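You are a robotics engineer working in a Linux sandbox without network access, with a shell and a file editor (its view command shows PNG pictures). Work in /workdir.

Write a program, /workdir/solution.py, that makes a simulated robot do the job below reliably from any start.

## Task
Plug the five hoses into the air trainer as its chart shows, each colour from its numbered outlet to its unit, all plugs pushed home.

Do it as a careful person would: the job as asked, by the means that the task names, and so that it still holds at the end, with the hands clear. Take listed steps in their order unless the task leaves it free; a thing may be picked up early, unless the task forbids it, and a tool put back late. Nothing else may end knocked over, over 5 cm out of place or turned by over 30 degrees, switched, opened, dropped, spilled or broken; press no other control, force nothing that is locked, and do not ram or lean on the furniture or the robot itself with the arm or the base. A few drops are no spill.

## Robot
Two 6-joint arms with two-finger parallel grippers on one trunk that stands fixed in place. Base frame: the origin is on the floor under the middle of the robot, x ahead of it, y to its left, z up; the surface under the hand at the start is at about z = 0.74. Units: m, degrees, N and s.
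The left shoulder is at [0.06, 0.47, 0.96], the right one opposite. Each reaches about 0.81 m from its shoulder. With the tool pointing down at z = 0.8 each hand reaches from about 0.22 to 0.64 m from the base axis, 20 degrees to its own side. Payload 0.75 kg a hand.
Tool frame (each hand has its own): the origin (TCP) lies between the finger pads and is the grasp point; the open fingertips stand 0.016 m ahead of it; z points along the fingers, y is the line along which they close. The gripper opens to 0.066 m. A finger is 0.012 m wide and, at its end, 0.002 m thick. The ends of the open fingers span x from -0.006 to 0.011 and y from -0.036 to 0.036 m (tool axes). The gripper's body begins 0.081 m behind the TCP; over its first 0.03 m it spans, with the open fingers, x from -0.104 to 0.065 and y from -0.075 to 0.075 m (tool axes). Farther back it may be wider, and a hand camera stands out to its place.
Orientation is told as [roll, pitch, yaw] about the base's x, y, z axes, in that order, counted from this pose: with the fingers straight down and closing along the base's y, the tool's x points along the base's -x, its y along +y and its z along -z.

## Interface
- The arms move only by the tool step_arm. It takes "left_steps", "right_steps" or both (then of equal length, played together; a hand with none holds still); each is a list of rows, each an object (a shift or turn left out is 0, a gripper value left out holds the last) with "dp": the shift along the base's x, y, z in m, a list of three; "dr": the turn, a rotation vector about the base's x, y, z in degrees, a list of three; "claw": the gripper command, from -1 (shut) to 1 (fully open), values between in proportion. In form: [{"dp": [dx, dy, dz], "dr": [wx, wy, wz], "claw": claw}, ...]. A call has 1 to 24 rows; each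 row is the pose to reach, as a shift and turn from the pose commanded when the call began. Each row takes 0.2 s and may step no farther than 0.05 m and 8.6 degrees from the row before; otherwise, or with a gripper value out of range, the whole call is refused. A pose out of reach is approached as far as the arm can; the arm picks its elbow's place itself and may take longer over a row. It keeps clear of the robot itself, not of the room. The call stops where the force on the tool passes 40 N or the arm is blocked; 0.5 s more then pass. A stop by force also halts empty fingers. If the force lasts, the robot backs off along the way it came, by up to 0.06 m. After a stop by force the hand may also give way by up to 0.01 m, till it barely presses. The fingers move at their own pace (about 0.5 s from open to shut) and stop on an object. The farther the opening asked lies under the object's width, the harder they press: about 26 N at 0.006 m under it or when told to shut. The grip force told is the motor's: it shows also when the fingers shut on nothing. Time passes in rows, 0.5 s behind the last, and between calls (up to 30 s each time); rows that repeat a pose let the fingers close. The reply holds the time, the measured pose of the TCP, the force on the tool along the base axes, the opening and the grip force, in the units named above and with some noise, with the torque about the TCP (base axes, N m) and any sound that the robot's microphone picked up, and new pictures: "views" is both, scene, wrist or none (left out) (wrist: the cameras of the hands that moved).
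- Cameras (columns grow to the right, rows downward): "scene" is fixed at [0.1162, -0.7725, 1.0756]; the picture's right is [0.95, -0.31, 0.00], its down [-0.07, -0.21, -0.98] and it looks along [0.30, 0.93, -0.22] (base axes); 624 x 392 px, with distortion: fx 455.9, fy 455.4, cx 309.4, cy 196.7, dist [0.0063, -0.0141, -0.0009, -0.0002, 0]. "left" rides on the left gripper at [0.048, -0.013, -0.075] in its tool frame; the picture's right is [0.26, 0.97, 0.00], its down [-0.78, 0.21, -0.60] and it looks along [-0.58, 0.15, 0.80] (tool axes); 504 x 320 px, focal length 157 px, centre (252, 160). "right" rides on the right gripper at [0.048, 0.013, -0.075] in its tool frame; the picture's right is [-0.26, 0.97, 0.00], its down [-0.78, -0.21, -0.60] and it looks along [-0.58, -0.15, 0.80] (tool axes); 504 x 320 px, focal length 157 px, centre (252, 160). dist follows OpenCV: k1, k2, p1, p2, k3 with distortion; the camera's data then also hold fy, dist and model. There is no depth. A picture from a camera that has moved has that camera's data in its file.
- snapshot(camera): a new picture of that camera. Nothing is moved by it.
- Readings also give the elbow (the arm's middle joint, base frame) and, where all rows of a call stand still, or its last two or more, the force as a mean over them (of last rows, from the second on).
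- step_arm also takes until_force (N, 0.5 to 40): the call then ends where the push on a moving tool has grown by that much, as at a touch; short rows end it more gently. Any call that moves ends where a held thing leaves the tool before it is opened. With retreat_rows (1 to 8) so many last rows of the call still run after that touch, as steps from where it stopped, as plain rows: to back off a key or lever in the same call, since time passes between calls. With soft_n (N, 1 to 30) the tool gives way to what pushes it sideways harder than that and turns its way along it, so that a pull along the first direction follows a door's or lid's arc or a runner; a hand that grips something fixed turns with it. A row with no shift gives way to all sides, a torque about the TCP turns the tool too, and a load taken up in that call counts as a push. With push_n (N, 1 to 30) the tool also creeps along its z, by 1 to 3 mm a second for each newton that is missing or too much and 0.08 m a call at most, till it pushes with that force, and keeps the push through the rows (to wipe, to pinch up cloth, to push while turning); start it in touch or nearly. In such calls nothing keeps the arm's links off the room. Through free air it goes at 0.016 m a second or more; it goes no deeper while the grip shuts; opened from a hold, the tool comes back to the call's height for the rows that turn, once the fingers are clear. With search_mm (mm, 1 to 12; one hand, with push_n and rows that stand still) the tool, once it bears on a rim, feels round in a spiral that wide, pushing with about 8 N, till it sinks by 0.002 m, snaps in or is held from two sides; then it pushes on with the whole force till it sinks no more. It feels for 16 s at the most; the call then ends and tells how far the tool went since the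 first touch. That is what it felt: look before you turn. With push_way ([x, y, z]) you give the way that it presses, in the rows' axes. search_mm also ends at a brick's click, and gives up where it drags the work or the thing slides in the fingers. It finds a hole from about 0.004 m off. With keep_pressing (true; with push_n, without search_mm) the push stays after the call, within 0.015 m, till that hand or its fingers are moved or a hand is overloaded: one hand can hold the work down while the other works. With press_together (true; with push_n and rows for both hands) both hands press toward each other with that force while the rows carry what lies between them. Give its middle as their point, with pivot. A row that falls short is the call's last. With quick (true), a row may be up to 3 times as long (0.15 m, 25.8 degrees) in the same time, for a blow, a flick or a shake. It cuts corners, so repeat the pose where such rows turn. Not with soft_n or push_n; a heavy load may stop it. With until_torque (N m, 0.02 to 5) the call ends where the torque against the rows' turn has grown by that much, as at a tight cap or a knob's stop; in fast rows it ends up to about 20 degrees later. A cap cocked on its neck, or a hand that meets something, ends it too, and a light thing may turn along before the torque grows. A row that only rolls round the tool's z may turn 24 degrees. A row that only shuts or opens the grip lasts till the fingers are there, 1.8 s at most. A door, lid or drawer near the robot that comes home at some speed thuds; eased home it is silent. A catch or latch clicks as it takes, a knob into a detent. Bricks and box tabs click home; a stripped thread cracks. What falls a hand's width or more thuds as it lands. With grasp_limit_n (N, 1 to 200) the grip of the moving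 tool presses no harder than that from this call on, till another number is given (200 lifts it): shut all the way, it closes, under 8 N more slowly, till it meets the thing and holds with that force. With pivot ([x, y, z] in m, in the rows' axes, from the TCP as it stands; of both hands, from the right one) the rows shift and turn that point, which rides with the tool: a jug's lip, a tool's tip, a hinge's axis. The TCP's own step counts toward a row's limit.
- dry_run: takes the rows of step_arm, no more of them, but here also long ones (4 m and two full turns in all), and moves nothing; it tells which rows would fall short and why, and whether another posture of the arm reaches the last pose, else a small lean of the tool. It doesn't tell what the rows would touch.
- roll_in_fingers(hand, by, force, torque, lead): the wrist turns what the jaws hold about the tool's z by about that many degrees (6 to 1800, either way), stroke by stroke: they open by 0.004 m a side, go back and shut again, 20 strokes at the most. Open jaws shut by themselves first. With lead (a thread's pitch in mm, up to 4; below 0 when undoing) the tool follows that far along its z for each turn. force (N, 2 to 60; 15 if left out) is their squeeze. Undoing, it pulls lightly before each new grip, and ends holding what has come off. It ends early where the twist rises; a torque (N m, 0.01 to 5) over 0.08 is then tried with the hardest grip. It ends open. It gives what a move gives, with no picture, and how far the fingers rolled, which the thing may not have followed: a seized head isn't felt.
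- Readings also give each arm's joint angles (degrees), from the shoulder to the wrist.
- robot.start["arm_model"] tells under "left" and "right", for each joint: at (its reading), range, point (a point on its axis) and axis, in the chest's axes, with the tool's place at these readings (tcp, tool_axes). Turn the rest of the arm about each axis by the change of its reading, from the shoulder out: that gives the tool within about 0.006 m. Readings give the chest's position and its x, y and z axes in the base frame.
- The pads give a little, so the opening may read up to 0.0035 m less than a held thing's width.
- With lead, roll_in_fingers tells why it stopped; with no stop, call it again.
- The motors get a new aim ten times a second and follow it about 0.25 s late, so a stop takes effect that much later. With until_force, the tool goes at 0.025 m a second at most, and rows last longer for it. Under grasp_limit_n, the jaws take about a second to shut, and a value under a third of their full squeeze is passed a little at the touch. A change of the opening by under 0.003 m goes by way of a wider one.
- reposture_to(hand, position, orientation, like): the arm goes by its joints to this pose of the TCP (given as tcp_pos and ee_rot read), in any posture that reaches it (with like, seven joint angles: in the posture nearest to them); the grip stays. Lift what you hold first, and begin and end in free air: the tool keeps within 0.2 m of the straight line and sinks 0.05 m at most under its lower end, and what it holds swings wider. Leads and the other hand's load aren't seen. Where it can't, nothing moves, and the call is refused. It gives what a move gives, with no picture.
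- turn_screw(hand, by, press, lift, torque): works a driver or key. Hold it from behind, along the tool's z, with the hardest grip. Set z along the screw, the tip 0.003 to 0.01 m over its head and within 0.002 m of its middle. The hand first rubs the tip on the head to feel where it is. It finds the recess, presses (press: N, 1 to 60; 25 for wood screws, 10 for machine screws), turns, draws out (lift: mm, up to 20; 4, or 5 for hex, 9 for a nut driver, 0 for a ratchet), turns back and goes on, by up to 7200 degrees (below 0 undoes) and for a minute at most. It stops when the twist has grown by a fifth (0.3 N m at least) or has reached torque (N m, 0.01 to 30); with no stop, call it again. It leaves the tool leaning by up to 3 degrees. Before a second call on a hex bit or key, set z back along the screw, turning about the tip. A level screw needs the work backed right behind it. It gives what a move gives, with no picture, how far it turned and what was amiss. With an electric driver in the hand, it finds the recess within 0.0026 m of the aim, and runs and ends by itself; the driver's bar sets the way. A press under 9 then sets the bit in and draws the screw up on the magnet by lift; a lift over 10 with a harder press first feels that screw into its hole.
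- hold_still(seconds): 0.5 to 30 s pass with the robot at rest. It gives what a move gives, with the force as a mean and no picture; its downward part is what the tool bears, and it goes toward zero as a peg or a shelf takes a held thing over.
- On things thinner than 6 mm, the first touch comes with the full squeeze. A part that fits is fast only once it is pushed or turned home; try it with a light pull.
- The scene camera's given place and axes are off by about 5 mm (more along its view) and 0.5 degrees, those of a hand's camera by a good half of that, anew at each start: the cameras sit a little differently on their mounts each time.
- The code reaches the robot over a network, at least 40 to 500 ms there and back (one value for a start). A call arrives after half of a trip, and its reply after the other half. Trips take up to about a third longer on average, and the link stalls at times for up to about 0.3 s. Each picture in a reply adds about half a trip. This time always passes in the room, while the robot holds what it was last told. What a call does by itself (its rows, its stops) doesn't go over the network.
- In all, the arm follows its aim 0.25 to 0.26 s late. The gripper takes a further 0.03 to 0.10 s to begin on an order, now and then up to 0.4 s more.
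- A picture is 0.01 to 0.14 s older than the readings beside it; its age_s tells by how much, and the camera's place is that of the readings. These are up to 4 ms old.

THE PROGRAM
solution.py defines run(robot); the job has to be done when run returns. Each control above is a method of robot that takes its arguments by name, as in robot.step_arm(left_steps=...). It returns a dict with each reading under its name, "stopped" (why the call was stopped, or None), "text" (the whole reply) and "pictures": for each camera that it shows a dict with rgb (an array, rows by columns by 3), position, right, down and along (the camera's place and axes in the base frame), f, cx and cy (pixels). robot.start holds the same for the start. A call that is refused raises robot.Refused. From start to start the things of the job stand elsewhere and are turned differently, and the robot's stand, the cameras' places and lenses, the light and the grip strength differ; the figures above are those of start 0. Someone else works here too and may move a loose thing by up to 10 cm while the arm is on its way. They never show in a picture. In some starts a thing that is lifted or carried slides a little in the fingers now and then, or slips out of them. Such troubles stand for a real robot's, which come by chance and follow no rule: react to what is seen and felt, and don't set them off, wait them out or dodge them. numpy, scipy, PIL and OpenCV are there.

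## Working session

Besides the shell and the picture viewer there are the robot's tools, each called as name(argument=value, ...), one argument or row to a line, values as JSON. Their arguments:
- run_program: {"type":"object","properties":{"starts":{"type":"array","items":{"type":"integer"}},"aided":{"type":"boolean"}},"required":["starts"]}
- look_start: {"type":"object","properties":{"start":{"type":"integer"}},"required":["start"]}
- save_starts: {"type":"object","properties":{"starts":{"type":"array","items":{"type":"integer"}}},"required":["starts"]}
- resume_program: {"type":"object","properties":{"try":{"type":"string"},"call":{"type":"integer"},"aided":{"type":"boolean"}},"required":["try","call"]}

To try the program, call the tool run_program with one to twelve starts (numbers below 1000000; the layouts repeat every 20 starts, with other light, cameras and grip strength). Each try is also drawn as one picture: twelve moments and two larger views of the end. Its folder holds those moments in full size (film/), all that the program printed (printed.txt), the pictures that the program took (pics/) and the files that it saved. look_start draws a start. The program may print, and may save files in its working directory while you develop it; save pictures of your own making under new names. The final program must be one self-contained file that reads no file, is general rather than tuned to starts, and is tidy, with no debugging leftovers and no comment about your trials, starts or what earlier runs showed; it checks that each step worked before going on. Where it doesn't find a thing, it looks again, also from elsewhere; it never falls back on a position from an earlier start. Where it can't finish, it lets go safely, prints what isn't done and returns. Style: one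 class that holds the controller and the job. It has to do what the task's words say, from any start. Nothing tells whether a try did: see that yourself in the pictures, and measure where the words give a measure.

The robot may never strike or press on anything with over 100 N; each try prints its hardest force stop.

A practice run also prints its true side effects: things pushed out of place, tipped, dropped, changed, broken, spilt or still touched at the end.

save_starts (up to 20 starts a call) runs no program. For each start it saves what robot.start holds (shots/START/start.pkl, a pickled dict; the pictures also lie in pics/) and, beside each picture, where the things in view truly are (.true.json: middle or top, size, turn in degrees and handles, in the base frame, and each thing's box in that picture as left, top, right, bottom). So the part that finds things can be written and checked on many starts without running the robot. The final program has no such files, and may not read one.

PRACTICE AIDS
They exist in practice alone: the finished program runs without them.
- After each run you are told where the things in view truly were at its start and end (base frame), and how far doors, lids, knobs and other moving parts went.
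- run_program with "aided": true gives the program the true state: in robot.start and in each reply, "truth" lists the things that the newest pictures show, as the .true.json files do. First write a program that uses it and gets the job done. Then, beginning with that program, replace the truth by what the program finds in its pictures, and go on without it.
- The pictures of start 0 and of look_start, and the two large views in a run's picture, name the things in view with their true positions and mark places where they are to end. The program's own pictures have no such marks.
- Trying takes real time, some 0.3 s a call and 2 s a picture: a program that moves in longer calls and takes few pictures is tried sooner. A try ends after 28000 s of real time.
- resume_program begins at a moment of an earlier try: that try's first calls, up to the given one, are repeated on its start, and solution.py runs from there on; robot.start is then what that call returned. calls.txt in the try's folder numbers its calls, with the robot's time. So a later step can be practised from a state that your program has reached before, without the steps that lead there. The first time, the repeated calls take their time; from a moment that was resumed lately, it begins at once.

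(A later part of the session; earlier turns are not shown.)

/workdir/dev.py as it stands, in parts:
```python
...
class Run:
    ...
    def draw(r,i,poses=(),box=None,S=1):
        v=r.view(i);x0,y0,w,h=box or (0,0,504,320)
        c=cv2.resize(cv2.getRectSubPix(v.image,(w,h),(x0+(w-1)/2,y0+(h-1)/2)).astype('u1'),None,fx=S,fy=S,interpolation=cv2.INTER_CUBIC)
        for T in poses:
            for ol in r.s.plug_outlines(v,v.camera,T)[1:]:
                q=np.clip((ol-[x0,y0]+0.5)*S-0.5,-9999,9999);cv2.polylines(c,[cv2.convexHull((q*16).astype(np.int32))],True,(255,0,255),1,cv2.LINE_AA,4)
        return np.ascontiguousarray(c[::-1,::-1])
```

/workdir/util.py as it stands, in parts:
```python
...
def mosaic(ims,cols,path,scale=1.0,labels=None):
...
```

```bash
cd /workdir; cat src/42_trace.py src/45_plugfit.py src/50_plan.py
```

```text
    def carve(self, views):
        """For each colour, how well all views agree that it fills each cell of the space over the table."""
        cells = (np.indices(self.CELLS).transpose(1, 2, 3, 0) * self.CELL + self.CORNER).astype(np.float32)
        weights = np.full(self.CELLS, 0.1, np.float32)
        sums = {colour: weights * np.float32(np.log(0.3)) for colour in self.COLOURS}
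        for view in views:
            camera = view.camera.astype(np.float32)
            pixels = self.project(view, cells, camera).astype(np.float32)
            weight = self.sample(view.clear, pixels) * 0.1 / ((cells - camera[:3, 3]) ** 2).sum(-1)
            weights = weights + weight
            hiding = 0.35 * view.shows["hose"]
            for colour in self.COLOURS:
                sums[colour] += weight * self.sample(np.log(0.04 + np.maximum(view.shows[colour], hiding)), pixels)
        return {colour: np.exp(total / weights) for colour, total in sums.items()}

    def agreement(self, views, colour, known, values):
        """How much the views look like one more plug at each row of x, y, z, heading and rise (0 to 1)."""
        centres, axes = values[:, :3], self.direction(values[:, 3], values[:, 4])
        total, weights, doubt = 0.0, 0.04, 0.0
        for view in views:
            eye = view.camera[:3, 3]
            pixels = self.project(view, centres + np.array([-0.018, -0.006, 0, 0.006, 0.018])[:, None, None] * axes)
            seen = self.sample(view.unhidden, pixels)
            weight = seen.min(0) * 0.01 / ((centres - eye) ** 2).sum(1) ** 2
            for pose in known:
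                weight *= np.linalg.norm(np.cross(pose[:3, 3] - eye, self.unit(centres - eye)), axis=1) > 0.01
            total, weights = total + weight * self.likeness(view, colour, centres, axes), weights + weight
            doubt = doubt + (seen - self.sample(view.shows["hose"], pixels))[1:4].mean(0) ** 2
        sunk = self.REST_Z + 0.01 * np.abs(axes[:, 2]) - centres[:, 2]
        return total / weights / (1 + doubt) - np.interp(sunk, [-0.1, -0.008, 0, 0.01], [0.2, 0.09, 0, 0.3])

    def spot_plug(self, views, colour, space, known):
        """The likeliest plug of one colour besides the known ones: its pose and score."""
        thick = ndimage.uniform_filter(space, (5, 5, 3), mode="constant")
        peaks = np.argwhere(thick == ndimage.maximum_filter(thick, (1, 1, 7)))
        centres = peaks * self.CELL + self.CORNER
        worth = thick[tuple(peaks.T)] - 2 * centres[:, 2]
        for pose in known:
            worth[np.linalg.norm(centres - pose[:3, 3], axis=1) < 0.015] = 0
        turns = np.mgrid[0:2 * np.pi:np.pi / 12, -0.5:0.6:0.5].reshape(2, -1).T
        guesses = np.c_[np.repeat(centres[np.argsort(-worth)[:300]], len(turns), 0), np.tile(turns, (300, 1))]

        def score(values):
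            return self.agreement(views, colour, known, values)

        scores, found = score(guesses), []
        for _ in range(3):
            first = guesses[scores.argmax()]
            found.append(self.best_guess(score, first, np.diag([0.002, 0.002, 0.004, 0.12, 0.2]) ** 2, 500, 6))
            scores[np.linalg.norm(guesses[:, :3] - first[:3], axis=1) < 0.01] = -1
        scores = score(np.array(found))
        best = found[scores.argmax()]
        return self.plug_pose(best[:3], self.direction(*best[3:])), scores.max()

    def trace_hose(self, space, start, end=None):
        """Follow a hose from a plug's pose, to its other plug if that is known: its points and how well they fit."""
        space = ndimage.gaussian_filter(space, 0.6)
        count = round(self.HOSE_LENGTH / self.HOSE_STEP)
        bends = np.mgrid[-0.6:0.61:0.15, -0.5:0.51:0.25].reshape(2, -1).T
        paths, ways, scores = self.carry(start, [[self.TAIL]]), -start[None, :3, 0], np.zeros(1)
        for left in range(count)[::-1]:
            sides = self.unit(np.cross([0, 0, 1], ways))
            ways = self.unit(ways[:, None] + bends[:, :1] * sides[:, None] + bends[:, 1:] * np.cross(ways, sides)[:, None])
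            points = paths[:, -1:] + self.HOSE_STEP * ways
            found = ndimage.map_coordinates(space, ((points - self.CORNER) / self.CELL).T, order=1, cval=0.25).T
            on_table = (points[..., 0] > self.TABLE_EDGE) & (points[..., 1] > self.TABLE_EDGE)
            scores = (scores[:, None] + found - (bends ** 2) @ [0.7, 1.2] - 0.8 * np.abs(points[..., 2])
                      - 200 * np.maximum(0.002 - points[..., 2], 0) * on_table - 200 * np.maximum(points[..., 0], 0))
            if end is not None:
                goal = self.carry(end, self.TAIL - [min(left, 2) * self.HOSE_STEP, 0, 0])
                short = np.linalg.norm(points - goal, axis=2) - max(left - 2, 0) * self.HOSE_STEP
                scores -= 60 * np.maximum(short - 0.004, 0)
            order = np.argsort(-scores, None)
            points, ways = points.reshape(-1, 3), ways.reshape(-1, 3)
            cells = np.floor(points[order] / [0.004, 0.004, 0.008]) @ [1, 1e3, 1e6]
            keep = order[np.sort(np.unique(cells, return_index=True)[1])[:400]]
            paths = np.concatenate([paths[keep // len(bends)], points[keep, None]], 1)
            ways, scores = ways[keep], scores.ravel()[keep]
        return paths[0], scores[0] / count
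    # ------------------------------------------------------- a plug's exact pose

    def plug_outlines(self, view, camera, pose):
        """The rim points of each of a plug's cylinders in a picture."""
        angles = np.linspace(0, 2 * np.pi, 20, endpoint=False)
        return [self.project(view, self.carry(pose, np.vstack(
            [np.c_[np.full(20, x), radius * np.cos(angles), radius * np.sin(angles)] for x in ends])), camera)
            for *ends, radius in self.PLUG]

    def plug_layers(self, view, camera, pose, pixels):
        """The share of each pixel that shows each cylinder and, last, the background."""
        outlines = self.plug_outlines(view, camera, pose)
        eye = (camera[:3, 3] - pose[:3, 3]) @ pose[:3, 0]
        layers = np.ones((len(outlines) + 1, *pixels.shape[:-1]))
        for part in np.argsort(np.maximum(self.PLUG[:, 0] - eye, eye - self.PLUG[:, 1])):
            layers[part] = layers[-1] * (0.5 - 0.5 * np.tanh(self.hull_distance(pixels, outlines[part]) / 0.8))
            layers[-1] -= layers[part]
        return layers

    def plug_evidence(self, view, camera, pose):
        """Normal equations that draw a plug's outlines onto the colour edges near them."""
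        corners = np.vstack(self.plug_outlines(view, camera, pose))
        left, top = np.maximum(corners.min(0) - 6, 0).astype(int)
        right, bottom = np.minimum(corners.max(0) + 7, view.image.shape[1::-1]).astype(int)
        if right < left + 8 or bottom < top + 8 or (right - left) * (bottom - top) > 30000:
            return np.zeros((6, 6)), np.zeros(6)
        pixels = np.stack(np.meshgrid(np.arange(left, right), np.arange(top, bottom)), -1).astype(float)
        image = view.image[top:bottom, left:right]
        image = (image - 0.5 * image.mean(2, keepdims=True)) / (image.mean() + 10)
        layers, slope = self.slopes(lambda change: self.plug_layers(
            view, camera, pose @ self.nudged(np.eye(4), change), pixels), np.zeros(6), 1e-5)
        cores = [layer[..., None] ** 4 + 1e-12 for layer in layers]
        colours = np.array([cv2.GaussianBlur(image * core, (0, 0), 1.3)
                            / cv2.GaussianBlur(core, (0, 0), 1.3)[..., None] for core in cores])
        miss = image - (colours * layers[..., None]).sum(0)
        slope = np.einsum("lyxc,lyxp->yxcp", colours, slope)
        trust = view.unhidden[top:bottom, left:right] * (layers[0] < 0.03) / (1 + (miss ** 2).sum(2) / 0.25 ** 2)
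        weighted = (slope * trust[..., None, None]).reshape(-1, 6).T / 0.25 ** 2
        return weighted @ slope.reshape(-1, 6), weighted @ miss.ravel()

    def fit_plug(self, sights, guess, expected, spread, rounds=10):
        """A plug's pose from (view, camera) pairs, and its uncertainty; the spread is in its own axes."""
        pose, precision = guess, np.diag(np.array(spread) ** -2.0)
        for _ in range(rounds):
            evidence = [self.plug_evidence(view, camera, pose) for view, camera in sights]
            information = sum(item[0] for item in evidence) + precision
            pull = sum(item[1] for item in evidence) + precision @ self.twist(np.eye(4), np.linalg.inv(pose) @ expected)
            change = np.linalg.solve(information, pull)
            pose = pose @ self.nudged(np.eye(4), 1.6 * change)
            if np.abs(change * [1, 1, 1, 0, 0.02, 0.02]).max() < 2e-5:
                break
        return pose, np.sqrt(np.diag(np.linalg.inv(information)))


    # ----------------------------------------------------------------- planning

    def fixtures(self):
        """Boxes (lower and upper corner) round what the hands must keep clear of."""
        boxes = [[[0, -0.276, 0], [0.12, 0.345, 0.095]],
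                 [[0.01, -0.095, 0], [0.12, 0.095, 0.125]],
                 [[0.11, -0.18, 0], [0.13, 0.245, 0.35]],
                 [[-0.13, 0.445, 0], [0.2, 0.8, 0.18]],
                 [[-0.3, 0.475, 0], [0.2, 0.8, 0.03]],
                 self.carry(self.base, [[-1, -1, 0], [0.2, 1, 0.83]])]
        boxes += [[[0.012, y - 0.018, 0], [0.045, y + 0.018, 0.165]] for y in self.SOCKET_Y[list(self.UNITS)]]
        return np.array(boxes)

    def clearance(self, pose, opening):
        """The least distance from the gripper to the fixtures, and from its body to the hoses."""
        grid = np.mgrid[0:1:6j, 0:1:7j, 0:1:3j].reshape(3, -1).T
        palm = self.carry(pose, np.vstack([low + grid * (high - low) for low, high in self.PALM]))
        corners = np.vstack(self.FINGER) / 1000 + [0, opening / 2, 0]
        corners = np.vstack([corners, (corners + corners[0]) / 2])
        points = np.vstack([palm, self.carry(pose, np.vstack([corners, corners * [1, -1, 1]]))])[:, None]
        boxes = self.fixtures()
        gaps = np.maximum(np.maximum(boxes[:, 0] - points, points - boxes[:, 1]), 0)
        over_hoses = palm[:, 2] - np.interp(palm[:, 0], [-0.13, -0.07], [0.015, 0.055])
        return min(np.linalg.norm(gaps, axis=2).min(), over_hoses.min())

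    def strain(self, arm, pose):
        """How awkward a pose is for an arm; infinite if it can't be taken."""
        gap = self.clearance(pose, 0.03)
        joints = self.posture_for(arm, pose) if gap > 0.002 else None
        if joints is None:
            return np.inf
        shoulder, elbow, roll, wrist, spin = np.abs(np.degrees(joints[1:]))
        excess = [(shoulder - 60) / 5, (60 - elbow) / 18, (roll - 80) / 30, (24 - wrist) / 8,
                  (spin - 155) / 12, (0.01 - gap) / 0.008]
        return np.sum(np.maximum(excess, 0) ** 2)

    def hold_for(self, tilt, along=0.0):
        """A plug's pose in the tool's frame when the fingers take it with this tilt."""
        turn = self.attitude(tilt).T
        return self.frame(turn, self.PINCH + (0.003 - along) * turn[:, 0])

    def tool_for(self, plug_pose, hold, lean):
        """The tool's pose that has a held plug at this pose, leaning sideways round the plug."""
        roll = Rotation.from_euler("x", lean, degrees=True).as_matrix()
        return plug_pose @ self.frame(roll, np.zeros(3)) @ np.linalg.inv(hold)

    def socket_pose(self, socket, depth=PIN_LENGTH):
        """The pose of a plug whose tip is this deep in a socket."""
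        return self.frame(np.eye(3), np.array([depth, self.SOCKET_Y[socket], self.SOCKET_Z]) - self.TIP)

    def easiest_lean(self, arm, plug_pose, hold, leans):
        """The least strain with which an arm has a held plug at a pose, and the lean for it."""
        return min((self.strain(arm, self.tool_for(plug_pose, hold, lean)) + 0.3 * (lean / max(leans)) ** 2, lean)
                   for lean in leans)

    def socket_lean(self, arm, socket, hold):
        return self.easiest_lean(arm, self.socket_pose(socket, self.PIN_LENGTH), hold, range(-24, 25, 8))

    def occupied(self, views, points, own=None):
        """How surely a hose is at each point: every view that sees the point shows its colour."""
        agreed, seen = np.ones((len(self.COLOURS), len(points))), np.zeros(len(points), bool)
        for view in views:
            pixels = self.project(view, points)
            sees = self.sample(view.unhidden, pixels) > 0.99
            shown = np.array([self.sample(view.shows[colour], pixels) for colour in self.COLOURS])
            if own is not None:
                shown *= np.all([self.hull_distance(pixels, part) > 1.5
                                 for part in self.plug_outlines(view, view.camera, own)], 0)
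            agreed, seen = np.minimum(agreed, np.where(sees, shown, 1)), seen | sees
        raised = np.array([[colour in self.plugged.values()] for colour in self.COLOURS]) & (points[:, 0] > -0.15)
        return (agreed * (raised | (points[:, 2] < 0.025))).max(0) * seen

    def clutter(self, views, plug, pose, opening):
        """How much lies where the fingers come down, or would be caught between them."""
        heights, aside, along = np.meshgrid(np.arange(0.004, 0.055, 0.005),
                                            np.linspace(-1, 1, 9) * (opening / 2 + 0.002), [-0.005, 0, 0.005])
        spots = np.c_[along.ravel(), aside.ravel(), self.REST_Z - heights.ravel()] + self.PINCH
        return self.occupied(views, self.carry(pose, spots), plug.pose).sum()

    def grips(self, plug):
        """The ways to take a plug, each with its strain."""
        grips = []
        for arm in self.arms:
            if arm.side * (plug.pose[1, 3] - self.base[1, 3]) < -0.13:
                continue
            for tilt in (26, 20, 33, 40, 10, -5, -20):
                if tilt < 20 and any(grip.cost < 1 for grip in grips):
                    break
                hold = self.hold_for(tilt)
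                cost, lean = self.easiest_lean(arm, plug.pose, hold, range(-16, 17, 8))
                if cost < np.inf:
                    grips.append(Record(plug=plug, arm=arm, tilt=tilt, lean=lean,
                                        cost=cost + 0.2 * abs(tilt - 26) / 7))
        return grips

    def plan(self, plug):
        """The best grip for a plug; its socket is None if that hand can only bring it nearer."""
        grips = self.grips(plug)
        for grip in grips:
            key = grip.arm.name, plug.socket, grip.tilt
            if key not in self.socket_strains:
                self.socket_strains[key] = self.socket_lean(grip.arm, plug.socket, self.hold_for(grip.tilt))[0]
            grip.socket = plug.socket if self.socket_strains[key] < 2.5 else None
            grip.cost += self.socket_strains[key] if grip.socket is not None else 8
        return min(grips, key=lambda grip: grip.cost, default=None)

    def hose_path(self, first, second):
        """Roughly where a hose will lie, seen from above, with its plugs at these poses."""
        share = np.linspace(0, 1, 30)[:, None]
        ends = [self.carry(pose, [self.PLUG[0, 1], 0, 0]) for pose in (first, second)]
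        for bow in np.arange(0.03, 0.25, 0.01):
            path = ((1 - share) ** 2 * ((1 + 2 * share) * ends[0] - 3 * share * bow * first[:3, 0])
                    + share ** 2 * ((3 - 2 * share) * ends[1] - 3 * (1 - share) * bow * second[:3, 0]))
            if np.linalg.norm(np.diff(path, axis=0), axis=1).sum() > self.HOSE_LENGTH:
                break
        return path[:, :2]

    def assign_sockets(self, plugs):
        """Give each loose plug the socket that leaves its hose untwisted, and its other end's pose."""
        for plug in plugs:
            sockets = self.chart[plug.colour]
            taken = [socket for socket in sockets if socket in self.plugged]
            twins = [other.pose for other in plugs if other.colour == plug.colour and other is not plug]
            if taken:
                plug.socket, plug.other_end = sum(sockets) - taken[0], self.socket_pose(taken[0], self.PIN_LENGTH)
            elif twins:
                on_left = np.cross((plug.pose + twins[0])[:3, 0], (plug.pose - twins[0])[:3, 3])[2] > 0
                plug.socket, plug.other_end = sockets[0 if on_left else 1], twins[0]
            else:
                plug.socket = max(sockets, key=lambda socket: abs(self.SOCKET_Y[socket] - plug.pose[1, 3]))
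                plug.other_end = None

    def drawback(self, plug, plugs):
        """What speaks against plugging this plug in before the others."""
        if plug.other_end is None:
            return 6.0
        sockets = self.chart[plug.colour]
        outward = 1 if plug.socket == sockets[0] else -1
        crossing = outward * (self.SOCKET_Y[plug.socket] - plug.other_end[1, 3]) < 0.015
        path = self.hose_path(self.socket_pose(plug.socket, self.PIN_LENGTH), plug.other_end)
        gaps = [np.linalg.norm(path[:20 if other.colour == plug.colour else 30] - other.pose[:2, 3], axis=1).min()
                for other in plugs if other is not plug]
        return 8 * crossing + 2 * np.clip((0.04 - np.array(gaps)) / 0.025, 0, 1).sum()

    def choose(self, plugs):
        """The grip to take next; None if no plug can be taken."""
        self.assign_sockets(plugs)
        choices = []
        for plug in plugs:
            grip = self.plan(plug)
            if grip:
                pose = self.tool_for(plug.pose, self.hold_for(grip.tilt), grip.lean)
                grip.clutter = self.clutter(self.views, plug, pose, 0.024)
                misses = sum(colour == plug.colour and np.linalg.norm(place - plug.pose[:3, 3]) < 0.02
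                             for colour, place in self.misses)
                rank = (0.05 * grip.cost + min(grip.clutter / 8, 5) + 10 * plug.pose[1, 3] + self.drawback(plug, plugs) + 3 * misses
                        + 2 * (1 - plug.score) - 2 * (plug.colour in self.plugged.values()))
                self.log(" ", plug.colour, plug.socket, self.show(plug.pose), "score %.2f" % plug.score, grip.arm.name, grip.tilt, grip.lean, grip.socket, "cost %.1f clutter %.1f drawback %.1f rank %.1f" % (grip.cost, grip.clutter, self.drawback(plug, plugs), rank))
                choices.append((rank, grip))
        return min(choices, key=lambda choice: choice[0], default=(0, None))[1]

    def resting_place(self, grip, hold):
        """Where to lay a plug so that the hand nearest to its socket can take it well."""
        plug, socket_y = grip.plug, self.SOCKET_Y[grip.plug.socket]
        taker = max(self.arms, key=lambda arm: arm.side * (socket_y - self.base[1, 3]))
        middle = plug.pose[1, 3] if taker is grip.arm else self.base[1, 3] + 0.025 * taker.side
        footprint = np.mgrid[-0.02:0.026:0.005, -0.02:0.021:0.005, -0.002:0.04:0.008].reshape(3, -1).T
        places = []
        for x in np.arange(-0.2, -0.08, 0.02):
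            for y in middle + np.arange(-0.06, 0.061, 0.02):
                away = 0.0 if plug.other_end is None else y - plug.other_end[1, 3]
                pose = self.plug_pose([x, y, self.REST_Z], self.direction(np.clip(3 * away, -0.5, 0.5), 0))
                taut = max(np.hypot(x + 0.05, away) - 0.24, 0) * (plug.colour in self.plugged.values())
                places.append((self.occupied(self.views, self.carry(pose, footprint), plug.pose).sum() / 10
                               + 10 * abs(y - middle) + 5 * abs(x + 0.14) + 100 * taut, pose))
        places = [(cost + min(self.easiest_lean(taker, pose, self.hold_for(33), (-16, 0, 16))[0], 9) + strain,
                   pose, lean) for cost, pose in sorted(places, key=lambda place: place[0])[:25]
                  for strain, lean in [self.easiest_lean(grip.arm, pose, hold, (-16, 0, 16))]]
        return min(places, key=lambda place: place[0])[1:]
```

```bash
cd /workdir; cat src/60_job.py devwrap.py build.sh edit.py dev.py top.py det2.py tr1.py par.sh
```

```text
    # ----------------------------------------------------------------- handling

    def raised(self, pose, height):
        """The pose straight above another with the TCP at least this high."""
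        return self.nudged(pose, np.array([0, 0, max(height - pose[2, 3], 0)]))

    def survey(self, first):
        """Look over the table with both hands and return the loose plugs."""
        self.views = []
        for arm in sorted(self.arms, key=lambda arm: arm is not first):
            for x, y, tilt in ((-0.085, 0.11, 5), (-0.16, 0.08, -3)):
                pose = self.station(arm, x, 0.04 + y * arm.side, 0.19, tilt, -14 * arm.side, 0.09)
                self.move(arm, pose, self.FULL_OPENING, 0.035)
                self.views.append(self.look(arm))
            self.park(arm)
            self.views.append(self.look(arm))
        plugs = []
        for colour in self.COLOURS:
            loose = 2 - list(self.plugged.values()).count(colour)
            seen = [plug for view in self.views for plug in self.spot_plugs(view, colour)] if loose else []
            kept = []
            for plug in sorted(seen, key=lambda plug: abs((plug.pose - plug.view.camera)[1, 3]) - plug.score):
                if plug.score > 0.5 and plug.pose[1, 3] < 0.43 and all(np.linalg.norm((plug.pose - old.pose)[:3, 3]) > 0.014 for old in kept):
                    kept.append(plug)
            plugs += kept[:loose]
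        return plugs

    def look_again(self, arm, plug):
        """Measure a lying plug exactly from close by."""
        view = self.look(arm)
        near = [other for other in self.spot_plugs(view, plug.colour)
                if np.linalg.norm((other.pose - plug.pose)[:3, 3]) < 0.012
                and other.pose[:3, 0] @ plug.pose[:3, 0] > 0.9]
        if not near:
            raise RuntimeError(f"the {plug.colour} plug isn't where it was seen")
        sights = [(view, view.camera), (plug.view, plug.view.camera)]
        pose, _ = self.fit_plug(sights, near[0].pose, near[0].pose, [0.004, 0.004, 0.001, 0.001, 0.08, 0.2])
        plug.pose = self.plug_pose(pose[:3, 3], pose[:3, 0])
        self.log("again", self.show(near[0].pose), "%.2f" % near[0].score, self.show(plug.pose), self.truth(plug.pose), view=view, pose=plug.pose)
        return view

    def pick_up(self, grip):
        """Take a plug off the table and return its pose in the tool's frame."""
        arm, plug, hold = grip.arm, grip.plug, self.hold_for(grip.tilt)
        pose = self.tool_for(plug.pose, hold, grip.lean)
        self.move(arm, self.raised(pose, 0.13), 0.05)
        self.move(arm, self.raised(pose, 0.08))
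        views = self.views + [self.look_again(arm, plug)]
        lying = self.plug_pose(plug.pose[:3, 3], self.unit(plug.pose[:3, 0] * [1, 1, 0.5]))
        lying[2, 3] = max(lying[2, 3] - 0.001, self.REST_Z)
        clutter, along, opening = min(
            (self.clutter(views, plug, self.tool_for(lying, self.hold_for(grip.tilt, along), grip.lean), opening)
             + 200 * abs(along) + 100 * (0.03 - opening), along, opening)
            for along in (0, -0.003, 0.003) for opening in (0.03, 0.025, 0.021))
        pose = self.tool_for(lying, self.hold_for(grip.tilt, along), grip.lean)
        dip = abs(pose[2, 1]) * (opening / 2 - 0.006)
        self.move(arm, self.nudged(pose, np.array([0, 0, 0.05])), opening)
        above = self.nudged(pose, -0.016 * pose[:3, 2])
        self.move(arm, above, pace=0.012)
        self.trim(arm, above, self.PINCH, [0.0012, 0.0012, 0.003], 3)
        self.move(arm, self.nudged(pose, -dip * pose[:3, 2]), pace=0.005)
        if dip > 0.001:
            self.move(arm, pose, 0.018)
        self.log("  at", "clutter %.1f" % clutter, along, opening, self.twist(pose, self.tool(arm))[:3] * 1000)
        self.set_opening(arm, 0)
        if not 0.011 < arm.opening < 0.0155:
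            raise RuntimeError(f"the fingers closed to {arm.opening:.4f} m, which isn't a plug's width")
        hold = np.linalg.inv(self.tool(arm)) @ lying
        hold = self.frame(Rotation.from_euler("y", np.arctan2(-hold[2, 0], hold[0, 0])).as_matrix(),
                          hold[:3, 3] * [1, 0, 1])
        self.move(arm, self.nudged(pose, [0, 0, 0.012] - 0.012 * lying[:3, 0]), pace=0.01)
        back = np.array([min(-0.085 - pose[0, 3], -0.012), 0, 0])
        self.move(arm, self.raised(self.nudged(pose, back), self.CARRY_Z), pace=0.015)
        return hold

    def measure_hold(self, arm, colour, hold):
        """See how the plug lies in the fingers."""
        view = self.look(arm)
        if not 0.011 < arm.opening < 0.0155:
            raise RuntimeError(f"the {colour} plug has left the fingers")
        seen, _ = self.fit_plug([(view, arm.mount)], hold, hold, [0.001, 0.0004, 0.0004, 0.001, 0.05, 0.02])
        pose = view.tool @ seen
        self.log("hold", self.show(view.tool @ hold), self.show(pose), self.truth(pose), "like %.2f" % self.likeness(view, colour, pose[None, :3, 3], pose[None, :3, 0])[0], view=view, pose=pose)
        return seen

    def push_home(self, arm, aim, tip):
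        """Push ever harder straight into the socket; return whether the plug snapped home."""
        for force in (1, 3, 5, 7, 9, 11, 13, 15, 17, 19, 21, 23):
            miss = self.carry(self.tool(arm), tip) - self.carry(aim, tip)
            depth = miss[0]
            if force > 11 and depth < 0.004:
                return False
            if force <= 7 and depth > 0.0015:
                aim = self.nudged(aim, miss * [0, 0.6, 0.3])
            goal = self.nudged(aim, np.array([np.clip(depth + 0.0015, 0.001, self.PIN_LENGTH + 0.004), 0, 0]))
            reply = self.bear(arm, goal, [force, 0, 0])
            self.log("    push", force, self.carry(self.tool(arm), tip) * 1000, arm.force, "snap" in reply["text"], reply["stopped"] or "")
            if reply["stopped"]:
                raise RuntimeError(reply["stopped"])
            if "heard: snap" in reply["text"]:
                self.bear(arm, self.tool(arm), [force, 0, 0])
                return True
        return False

    def draw_back(self, arm, aim, tip):
        """Ease the push off and draw the pin clear of the socket."""
        for force in (0, -3, -6, -9, -12, -15):
            depth = self.carry(self.tool(arm), tip)[0]
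            if force and depth < 0.001:
                break
            self.bear(arm, self.nudged(aim, np.array([depth - 0.003, 0, 0])), [force, 0, 0])
        self.bear(arm, self.nudged(aim, np.array([-0.008, 0, 0])), [0, 0, 0])

    def plug_in(self, grip, hold):
        """Carry a held plug to its socket, push it home and let go."""
        arm, colour, socket = grip.arm, grip.plug.colour, grip.socket
        lean = self.socket_lean(arm, socket, hold)[1]

        def aim(depth):
            return self.tool_for(self.socket_pose(socket, depth), hold, lean)

        self.move(arm, self.raised(aim(-0.05), self.CARRY_Z), pace=0.018)
        self.move(arm, self.raised(aim(-0.016), self.CARRY_Z - 0.01), pace=0.015)
        for _ in range(5):
            self.move(arm, aim(-0.011), pace=0.01)
            hold = self.measure_hold(arm, colour, hold)
            tip = self.carry(hold, self.TIP)
            self.move(arm, aim(-0.005), pace=0.005)
            self.trim(arm, aim(-0.002), tip, [0.0012, 0.0007, 0.0007])
            self.log("  aimed", lean, (self.carry(self.tool(arm), tip) - self.carry(aim(0), tip)) * 1000)
            if self.push_home(arm, aim(0), tip):
                self.plugged[socket] = colour
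                self.bear(arm, self.tool(arm), [2, 0, 0])
                self.let_go(arm)
                return
            self.draw_back(arm, aim(0), tip)
        raise RuntimeError(f"the {colour} plug didn't go home")

    def lay_down(self, grip, hold):
        """Lay a held plug where it can be taken better."""
        place, lean = self.resting_place(grip, hold)
        self.log("lay", self.show(place), lean)
        pose = self.nudged(self.tool_for(place, hold, lean), np.array([0, 0, 0.004]))
        self.move(grip.arm, self.raised(pose, self.CARRY_Z), pace=0.018)
        self.move(grip.arm, pose, pace=0.012)
        self.let_go(grip.arm)

    def let_go(self, arm):
        """Open the fingers a little and draw them up, clear of plugs and hoses."""
        self.set_opening(arm, max(arm.opening + 0.005, 0.023))
        pose = self.tool(arm)
        pose = self.nudged(pose, 0.02 * self.unit(-pose[:3, 2] * [0.3, 1, 1]))
        self.move(arm, pose, pace=0.008)
        self.move(arm, self.raised(self.nudged(pose, np.array([-0.02, 0, 0])), 0.12))

    def recover(self, arm):
        """After a failed step, put down whatever the hand holds and raise it."""
        pose = self.tool(arm)
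        if 0.003 < arm.opening < 0.017 and pose[2, 3] > 0.035:
            pose = self.nudged(pose, np.array([min(-0.11 - pose[0, 3], 0), 0, 0]))
            self.move(arm, pose, pace=0.012)
            self.move(arm, self.nudged(pose, np.array([0, 0, 0.032 - pose[2, 3]])), pace=0.012)
        self.let_go(arm)

    # ------------------------------------------------------------------ the job

    def run(self):
        self.get_ready()
        grip = Record(arm=self.arms[0])
        for _ in range(15):
            plugs = self.survey(grip.arm)
            self.log("survey", self.plugged, len(plugs), views=self.views, plugs=plugs)
            if len(self.plugged) == len(self.SOCKET_Y):
                break
            grip = self.choose(plugs)
            if grip is None:
                break
            self.log("TAKE", grip.plug.colour, grip.plug.socket, grip.socket, grip.arm.name)
            try:
                hold = self.pick_up(grip)
                (self.lay_down if grip.socket is None else self.plug_in)(grip, hold)
            except RuntimeError as trouble:
                self.log("TROUBLE", trouble)
                self.misses.append((grip.plug.colour, grip.plug.pose[:3, 3]))
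                try:
                    self.recover(grip.arm)
                except RuntimeError as trouble:
                    self.log("TROUBLE", trouble)


def run(robot):
    HosePlugger(robot).run()


# ---- development only
import pickle as _pickle, traceback as _tb, time as _time
class _Logged:
    def __init__(s, robot):
        s._r = robot; s.start = robot.start; s.Refused = robot.Refused; s.log = [('start', {}, robot.start)]; s.last = robot.start; s.notes = []; s.truth = []; s.t = 0; s.views = {}; s.troubles = 0
    def __getattr__(s, name):
        def call(**k):
            o = getattr(s._r, name)(**k); s.log.append((name, k, o)); s.last = o; s.t = o.get('t', s.t)
            if o.get('pictures'): s.truth = o.get('truth', [])
            x = [l for l in o['text'].split('\n') if l.startswith('heard') and l != 'heard: snap']
            if x: print(len(s.log) - 1, x, file=_F)
            return o
        return call
_F = None
def _log(self, *a, view=None, pose=None, views=None, plugs=None):
    r = self.robot; print(len(r.log) - 1, *a, file=_F, flush=True)
    if a[0] in ('TROUBLE',): r.troubles += 1
    if view is not None: r.notes.append((a[0], view.index, [pose]))
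    for v in views or []: r.notes.append((a[0], v.index, [p.pose for p in plugs]))
def _show(self, T):
    return '(%.1f %.1f %.1f h%.0f p%.0f)' % (*T[:3, 3] * 1000, np.degrees(np.arctan2(T[1, 0], T[0, 0])), np.degrees(np.arcsin(T[2, 0])))
def _origin(self):
    b = self.base[:3, 3]; return np.array([round(b[0] / .05) * .05, round((b[1] - .003) / .05) * .05 + .003, -.74])
def _truth(self, T):
    P = [t for t in self.robot.truth if 'plug' in t['name']]
    if not P: return ''
    t = min(P, key=lambda t: np.linalg.norm(_origin(self) + t['centre'] - T[:3, 3]))
    return 'true(%.1f %.1f %.1f h%.0f p%.0f)' % (*(_origin(self) + t['centre'] - .002 * T[:3, 0]) * 1000, t['yaw'] + 90, t['tilt'] - 90)
_photo = HosePlugger.photograph
def _photograph(self, arm):
    v = _photo(self, arm); v.index = len(self.robot.log) - 1; return v
_loc = HosePlugger.locate
def _locate(self, v):
    _loc(self, v)
    self.robot.views[v.index] = dict(hand=v.arm.name, focal=v.focal, centre=v.centre, opening=v.opening, camera=v.camera, tool=v.tool, mount=v.arm.mount, located=v.located, origin=_origin(self), plugged=dict(self.plugged))
    if not v.located: _log(self, 'not located')
    return v
HosePlugger.log = _log; HosePlugger.show = _show; HosePlugger.truth = _truth; HosePlugger.photograph = _photograph; HosePlugger.locate = _locate
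def run(robot):
    global _F
    np.set_printoptions(precision=2, suppress=True, linewidth=200)
    _F = open('dev.txt', 'w'); r = _Logged(robot); t0 = _time.time(); s = HosePlugger(r)
    try:
        s.run()
    except Exception:
        print(_tb.format_exc()); print(_tb.format_exc(), file=_F)
    finally:
        print('plugged', len(s.plugged), 'troubles', getattr(r, 'troubles', 0) if 'troubles' in vars(r) else 0, 'real %.0f cpu %.0f' % (_time.time() - t0, _time.process_time()))
        _F.close(); _pickle.dump((r.log, r.notes, r.views), open('log.pkl', 'wb'))
#!/bin/sh
cd /workdir; cat src/*.py devwrap.py > solution.py; python -m py_compile solution.py
def sub(p,*pairs):
    p='/workdir/'+p;t=open(p).read()
    for a,b in zip(pairs[::2],pairs[1::2]):
        assert t.count(a)==1,(p,t.count(a),a);t=t.replace(a,b)
    open(p,'w').write(t)
def method(name,text):
    "replace a method (with decorators) anywhere in src"
    import glob,re
    for p in glob.glob('/workdir/src/*.py'):
        t=open(p).read();m=re.search(r'(    @\w+\n)?    def %s\(.*?(?=\n\n    (def|@|#)|\n*\Z)'%name,t,re.S)
        if m:
            open(p,'w').write((t[:m.start()]+text.strip('\n')+t[m.end():]).replace('\n\n\n\n','\n\n'));return
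    raise KeyError(name)
import os
os.environ.setdefault('OMP_NUM_THREADS','1');os.environ.setdefault('OPENBLAS_NUM_THREADS','1')
from util import *
from types import SimpleNamespace as Record
from scipy.spatial.transform import Rotation as Rot
def source(): return ''.join(open(f).read() for f in sorted(glob.glob('/workdir/src/*.py')))
open('/workdir/tmp/built.py','w').write(source())
import sys;sys.path.insert(0,'/workdir/tmp')
from built import HosePlugger as H

class Run:
    def __init__(r,name):
        r.dir=glob.glob('/workdir/runs/'+name)[0];r.log,r.notes,r.views=pickle.load(open(r.dir+'/log.pkl','rb'))
        r.s=H.__new__(H);r.s.random=np.random.default_rng(0);r.s.plugged={};r.s.log=lambda *a,**k:None
    def view(r,i):
        s=r.s;d=r.views[i];o=r.log[i][2];v=Record(**d,index=i,image=o['pictures'][d['hand']]['rgb'].astype('f4'),truth=o.get('truth',[]),arm=Record(name=d['hand'],mount=d['mount']))
        free=1-s.finger_mask(v,v.mount)
        v.unhidden,v.clear=(cv2.erode(free,np.ones((k,k)),borderValue=0).astype('f4') for k in (3,7));s.classify(v);return v
    def draw(r,i,poses=(),box=None,S=1):
        v=r.view(i);x0,y0,w,h=box or (0,0,504,320)
        c=cv2.resize(cv2.getRectSubPix(v.image,(w,h),(x0+(w-1)/2,y0+(h-1)/2)).astype('u1'),None,fx=S,fy=S,interpolation=cv2.INTER_CUBIC)
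        for T in poses:
            for ol in r.s.plug_outlines(v,v.camera,T)[1:]:
                q=np.clip((ol-[x0,y0]+0.5)*S-0.5,-9999,9999);cv2.polylines(c,[cv2.convexHull((q*16).astype(np.int32))],True,(255,0,255),1,cv2.LINE_AA,4)
        return np.ascontiguousarray(c[::-1,::-1])
"top.py run:survey[:k] ... -> top-down pictures of survey views (k = view numbers, default fused)"
from dev import *
def surveys(r):
    S=[n[1] for n in r.notes if n[0]=='survey'];return [S[i:i+6] for i in range(0,len(S),6)]
G=np.mgrid[.03:-.29:-.0012,.44:-.32:-.0012,.02:1][...,0].transpose(1,2,0)
def fused(r,I):
    acc=0;W=0
    for i in I:
        v=r.view(i);p=r.s.project(v,G);w=r.s.sample(v.clear,p)/np.linalg.norm(G-v.camera[:3,3],axis=2)**60*1e-30
        im=r.s.sample(v.image,p);im=im*(130/np.median(im[(w>0)&(G[...,0]<0)].mean(1)));acc=acc+im*w[...,None];W=W+w
    return (acc/(W[...,None]+1e-300)).clip(0,255).astype('u1')
if __name__=='__main__':
    ims=[];L=[];R={}
    for a in sys.argv[2:]:
        n,k,*ks=a.split(':');r=R.get(n) or R.setdefault(n,Run(sys.argv[1]+'_start'+n));I=[s for s in surveys(r) if s[0]<=int(k)][-1]
        for j in (ks[0] if ks else '01'): ims.append(r.draw(I[int(j)],(),(0,0,504,230),1.4));L.append('%s %d'%(n,I[int(j)]))
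    mosaic(ims,2,'tmp/m.png',1,L)
from top import *
import time
def truths(r,I):
    P=[]
    for i in I:
        o=r.views[i]['origin']
        for t in r.log[i][2].get('truth',[]):
            c=o+t['centre']
            if 'plug' in t['name'] and all(np.linalg.norm(c-q[1])>.004 for q in P) and not (c[0]>-.014 and abs(c[2]-.048)<.003): P.append((t['name'].split()[0],c,t['yaw']+90,t['tilt']-90))
    return P
COL=dict(red=(255,120,120),green=(0,255,0),blue=(0,255,255),yellow=(255,255,255),black=(255,0,255))
def overlay(r,v,plugs,hoses,S=1.4):
    im=np.ascontiguousarray(r.draw(v.index,[p.pose for p in plugs],(0,0,504,230),S)[::-1,::-1])
    for c,h in hoses.items():
        for q in (r.s.project(v,h)+.5)*S-.5:
            if abs(q).max()<2000: cv2.circle(im,(int(q[0]*16),int(q[1]*16)),20,COL[c],-1,cv2.LINE_AA,4)
    return np.ascontiguousarray(im[::-1,::-1])

def analyse(r,I):
    s=r.s;V=[r.view(i) for i in I];s.plugged=V[0].plugged;sp=s.carve(V);plugs=[];ends={}
    for c in s.COLOURS:
        known=[s.socket_pose(k) for k,x in s.plugged.items() if x==c]
        while len(known)<2:
            p,sc=s.spot_plug(V,c,sp[c],known);known.append(p);plugs.append(Record(colour=c,pose=p,score=sc))
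        ends[c]=known
    return V,sp,plugs,ends
if __name__=='__main__':
  for n in sys.argv[1:]:
    r=Run(n);s=r.s;seen=set();D=[]
    for I in surveys(r):
        V,sp,plugs,ends=analyse(r,I);T=truths(r,I);out=[]
        for p in plugs:
            d=min([np.linalg.norm(p.pose[:3,3]+.002*p.pose[:3,0]-t[1]) for t in T if t[0]==p.colour],default=1)*1000;D.append((d,p.score))
            key=(p.colour,*(p.pose[:2,3]*40).round(),d>5)
            if (d>5 or p.score<.4) and key not in seen: seen.add(key);out.append('%s %.2f d%.0f %s'%(p.colour,p.score,d,(p.pose[:3,3]*1000).round().astype(int)))
        if out: print(n[4:],I[0],'; '.join(out))
    print(n,len(D),np.percentile(D,[10,50,90],axis=0).T.round(2).ravel())
from det2 import *
ims=[];L=[];R={}
for a in sys.argv[2:]:
    n,k,ks=a.split(':');r=R.get(n) or R.setdefault(n,Run(sys.argv[1]+'_start'+n));I=[s for s in surveys(r) if s[0]<=int(k)][-1];s=r.s
    V,sp,plugs,ends=analyse(r,I);hoses={};t0=time.time();o=[]
    for c in s.COLOURS:
        hoses[c],sc=s.trace_hose(sp[c],*ends[c]);o.append('%s %.2f z%d..%d'%(c,sc,hoses[c][:,2].min()*1000,hoses[c][:,2].max()*1000))
    print(a,'%.1fs'%(time.time()-t0),o)
    for j in ks: ims.append(overlay(r,V[int(j)],plugs,hoses));L.append('%s %d'%(n,I[int(j)]))
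mosaic(ims,2,'tmp/m.png',1,L)
python $1 017_start0 017_start1 017_start8 017_start3 > tmp/a.txt 2>&1 & sleep 2; python $1 017_start10 017_start11 017_start19 017_start4 > tmp/b.txt 2>&1; wait; cat tmp/a.txt tmp/b.txt | head -70
```

```bash
cd /workdir; ls runs | tail -12; ls runs/017_start1; python top.py 017 1:0:14 1:9999:14 8:9999:14 10:9999:14 19:9999:14 2>&1 | tail -3; grep -n "survey" runs/017_start1/dev.txt | head -3
```

```text
014_start0
015_start0
016_start0
016_start3
017_start0
017_start1
017_start10
017_start11
017_start19
017_start3
017_start4
017_start8
calls.txt
dev.txt
film
film.png
log.pkl
pics
printed.txt
solution.py
    n,k,*ks=a.split(':');r=R.get(n) or R.setdefault(n,Run(sys.argv[1]+'_start'+n));I=[s for s in surveys(r) if s[0]<=int(k)][-1]
                                                                                     ~~~~~~~~~~~~~~~~~~~~~~~~~~~~~~~~~~~~~~~^^^^
IndexError: list index out of range
2:42 survey {} 10
25:89 survey {7: 'black'} 9
38:107 survey {7: 'black'} 9
```

```bash
cd /workdir; python top.py 017 1:50:14 1:9999:14 8:9999:14 10:9999:14 19:9999:14 2>&1 | tail -3
```

```text
(no output)
```

View /workdir/tmp/m.png

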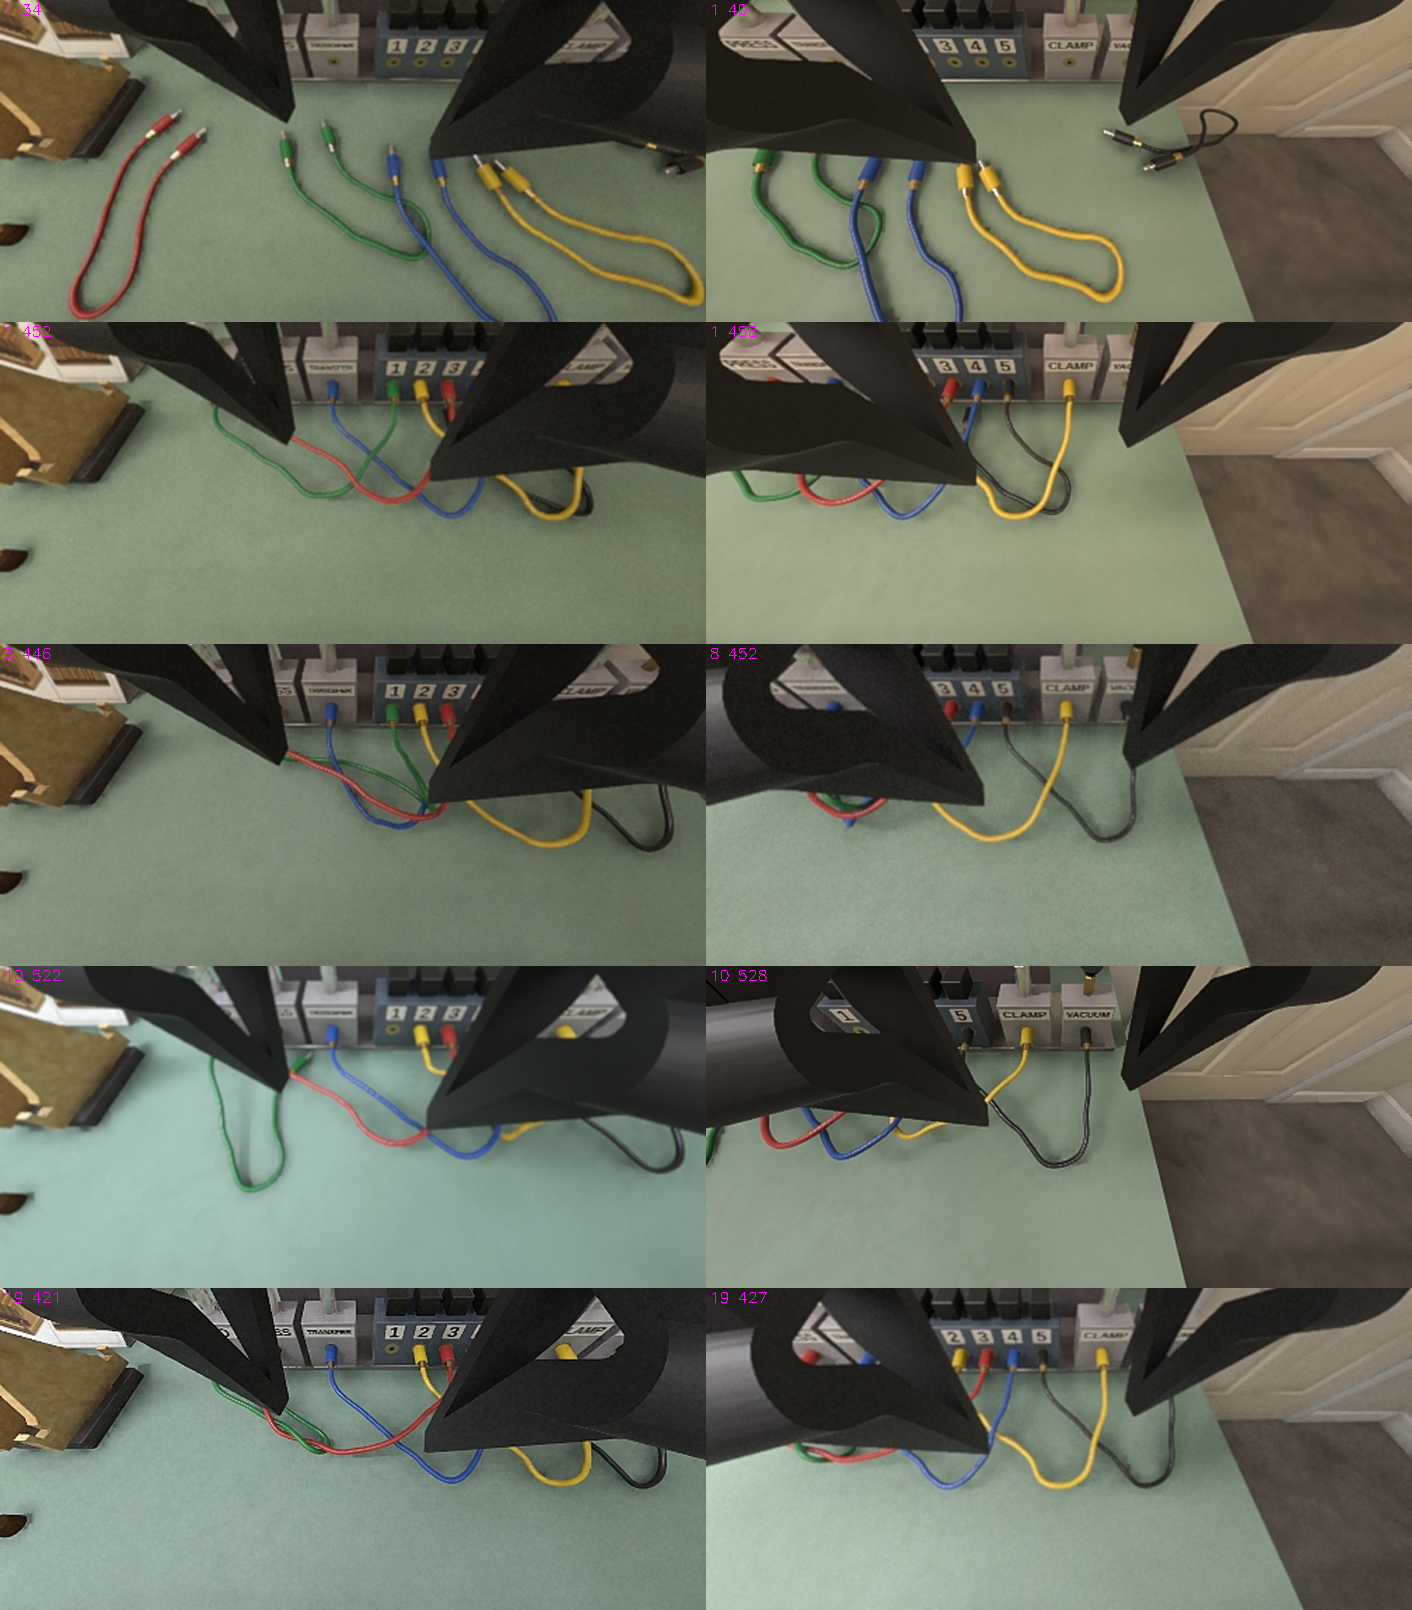

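```bash
cd /workdir; cat util.py; cat > ch1.py <<'E'
from dev import *
ims=[];L=[]
for n in sys.argv[1:]:
    r=Run(n);I=sorted(r.views);first=[x[1] for x in r.notes if x[0]=='survey'][0];I=[i for i in I if i<first]
    for i in I:
        if r.views[i]['camera'][2,3]>.2: ims.append(r.draw(i));L.append('%s %d %s'%(n,i,r.views[i]['camera'][:3,3].round(2)))
mosaic(ims,5,'tmp/m.png',0.75,L)
E
python ch1.py 017_start0 017_start3 017_start10
```

```text
import pickle,json,numpy as np,cv2,glob,os
np.set_printoptions(precision=4,suppress=True,linewidth=200)
def ray(p,u,v):
    d=np.array(p['along'])+np.array(p['right'])*(u-p['cx'])/p['f']+np.array(p['down'])*(v-p['cy'])/p.get('fy',p['f'])
    return d/np.linalg.norm(d)
def hit(p,u,v,ax,val):
    d=ray(p,u,v);o=np.array(p['position']);return o+d*(val-o[ax])/d[ax]
def mosaic(ims,cols,path,scale=1.0,labels=None):
    ims=[cv2.resize(i,None,fx=scale,fy=scale,interpolation=cv2.INTER_CUBIC if scale>1 else cv2.INTER_AREA) if scale!=1 else i.copy() for i in ims]
    h=max(i.shape[0] for i in ims);w=max(i.shape[1] for i in ims)
    rows=(len(ims)+cols-1)//cols
    M=np.zeros((rows*h,cols*w,3),np.uint8)
    for k,i in enumerate(ims):
        i=np.ascontiguousarray(i)
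        if labels: cv2.putText(i,str(labels[k]),(3,14),0,0.5,(255,0,255),1)
        M[k//cols*h:k//cols*h+i.shape[0],k%cols*w:k%cols*w+i.shape[1]]=i
    cv2.imwrite(path,M[...,::-1])
def load(f): return cv2.imread(f)[...,::-1].copy()
def scatter(x,y,w=450,h=330,title='',lim=None):
    im=np.full((h,w,3),255,np.uint8);x=np.asarray(x);y=np.asarray(y)
    x0,x1,y0,y1=lim or (x.min(),x.max(),y.min(),y.max())
    f=lambda a,b:(int(10+(a-x0)/(x1-x0+1e-12)*(w-20)),int(h-10-(b-y0)/(y1-y0+1e-12)*(h-35)))
    cv2.line(im,f(0,y0),f(0,y1),(190,190,190));cv2.line(im,f(x0,0),f(x1,0),(190,190,190))
    for a,b in zip(x,y): cv2.circle(im,f(a,b),2,(0,0,200),-1)
    cv2.putText(im,'%s x %.2f..%.2f y %.2f..%.2f'%(title,x0,x1,y0,y1),(3,14),0,0.45,(0,0,0));return im
```

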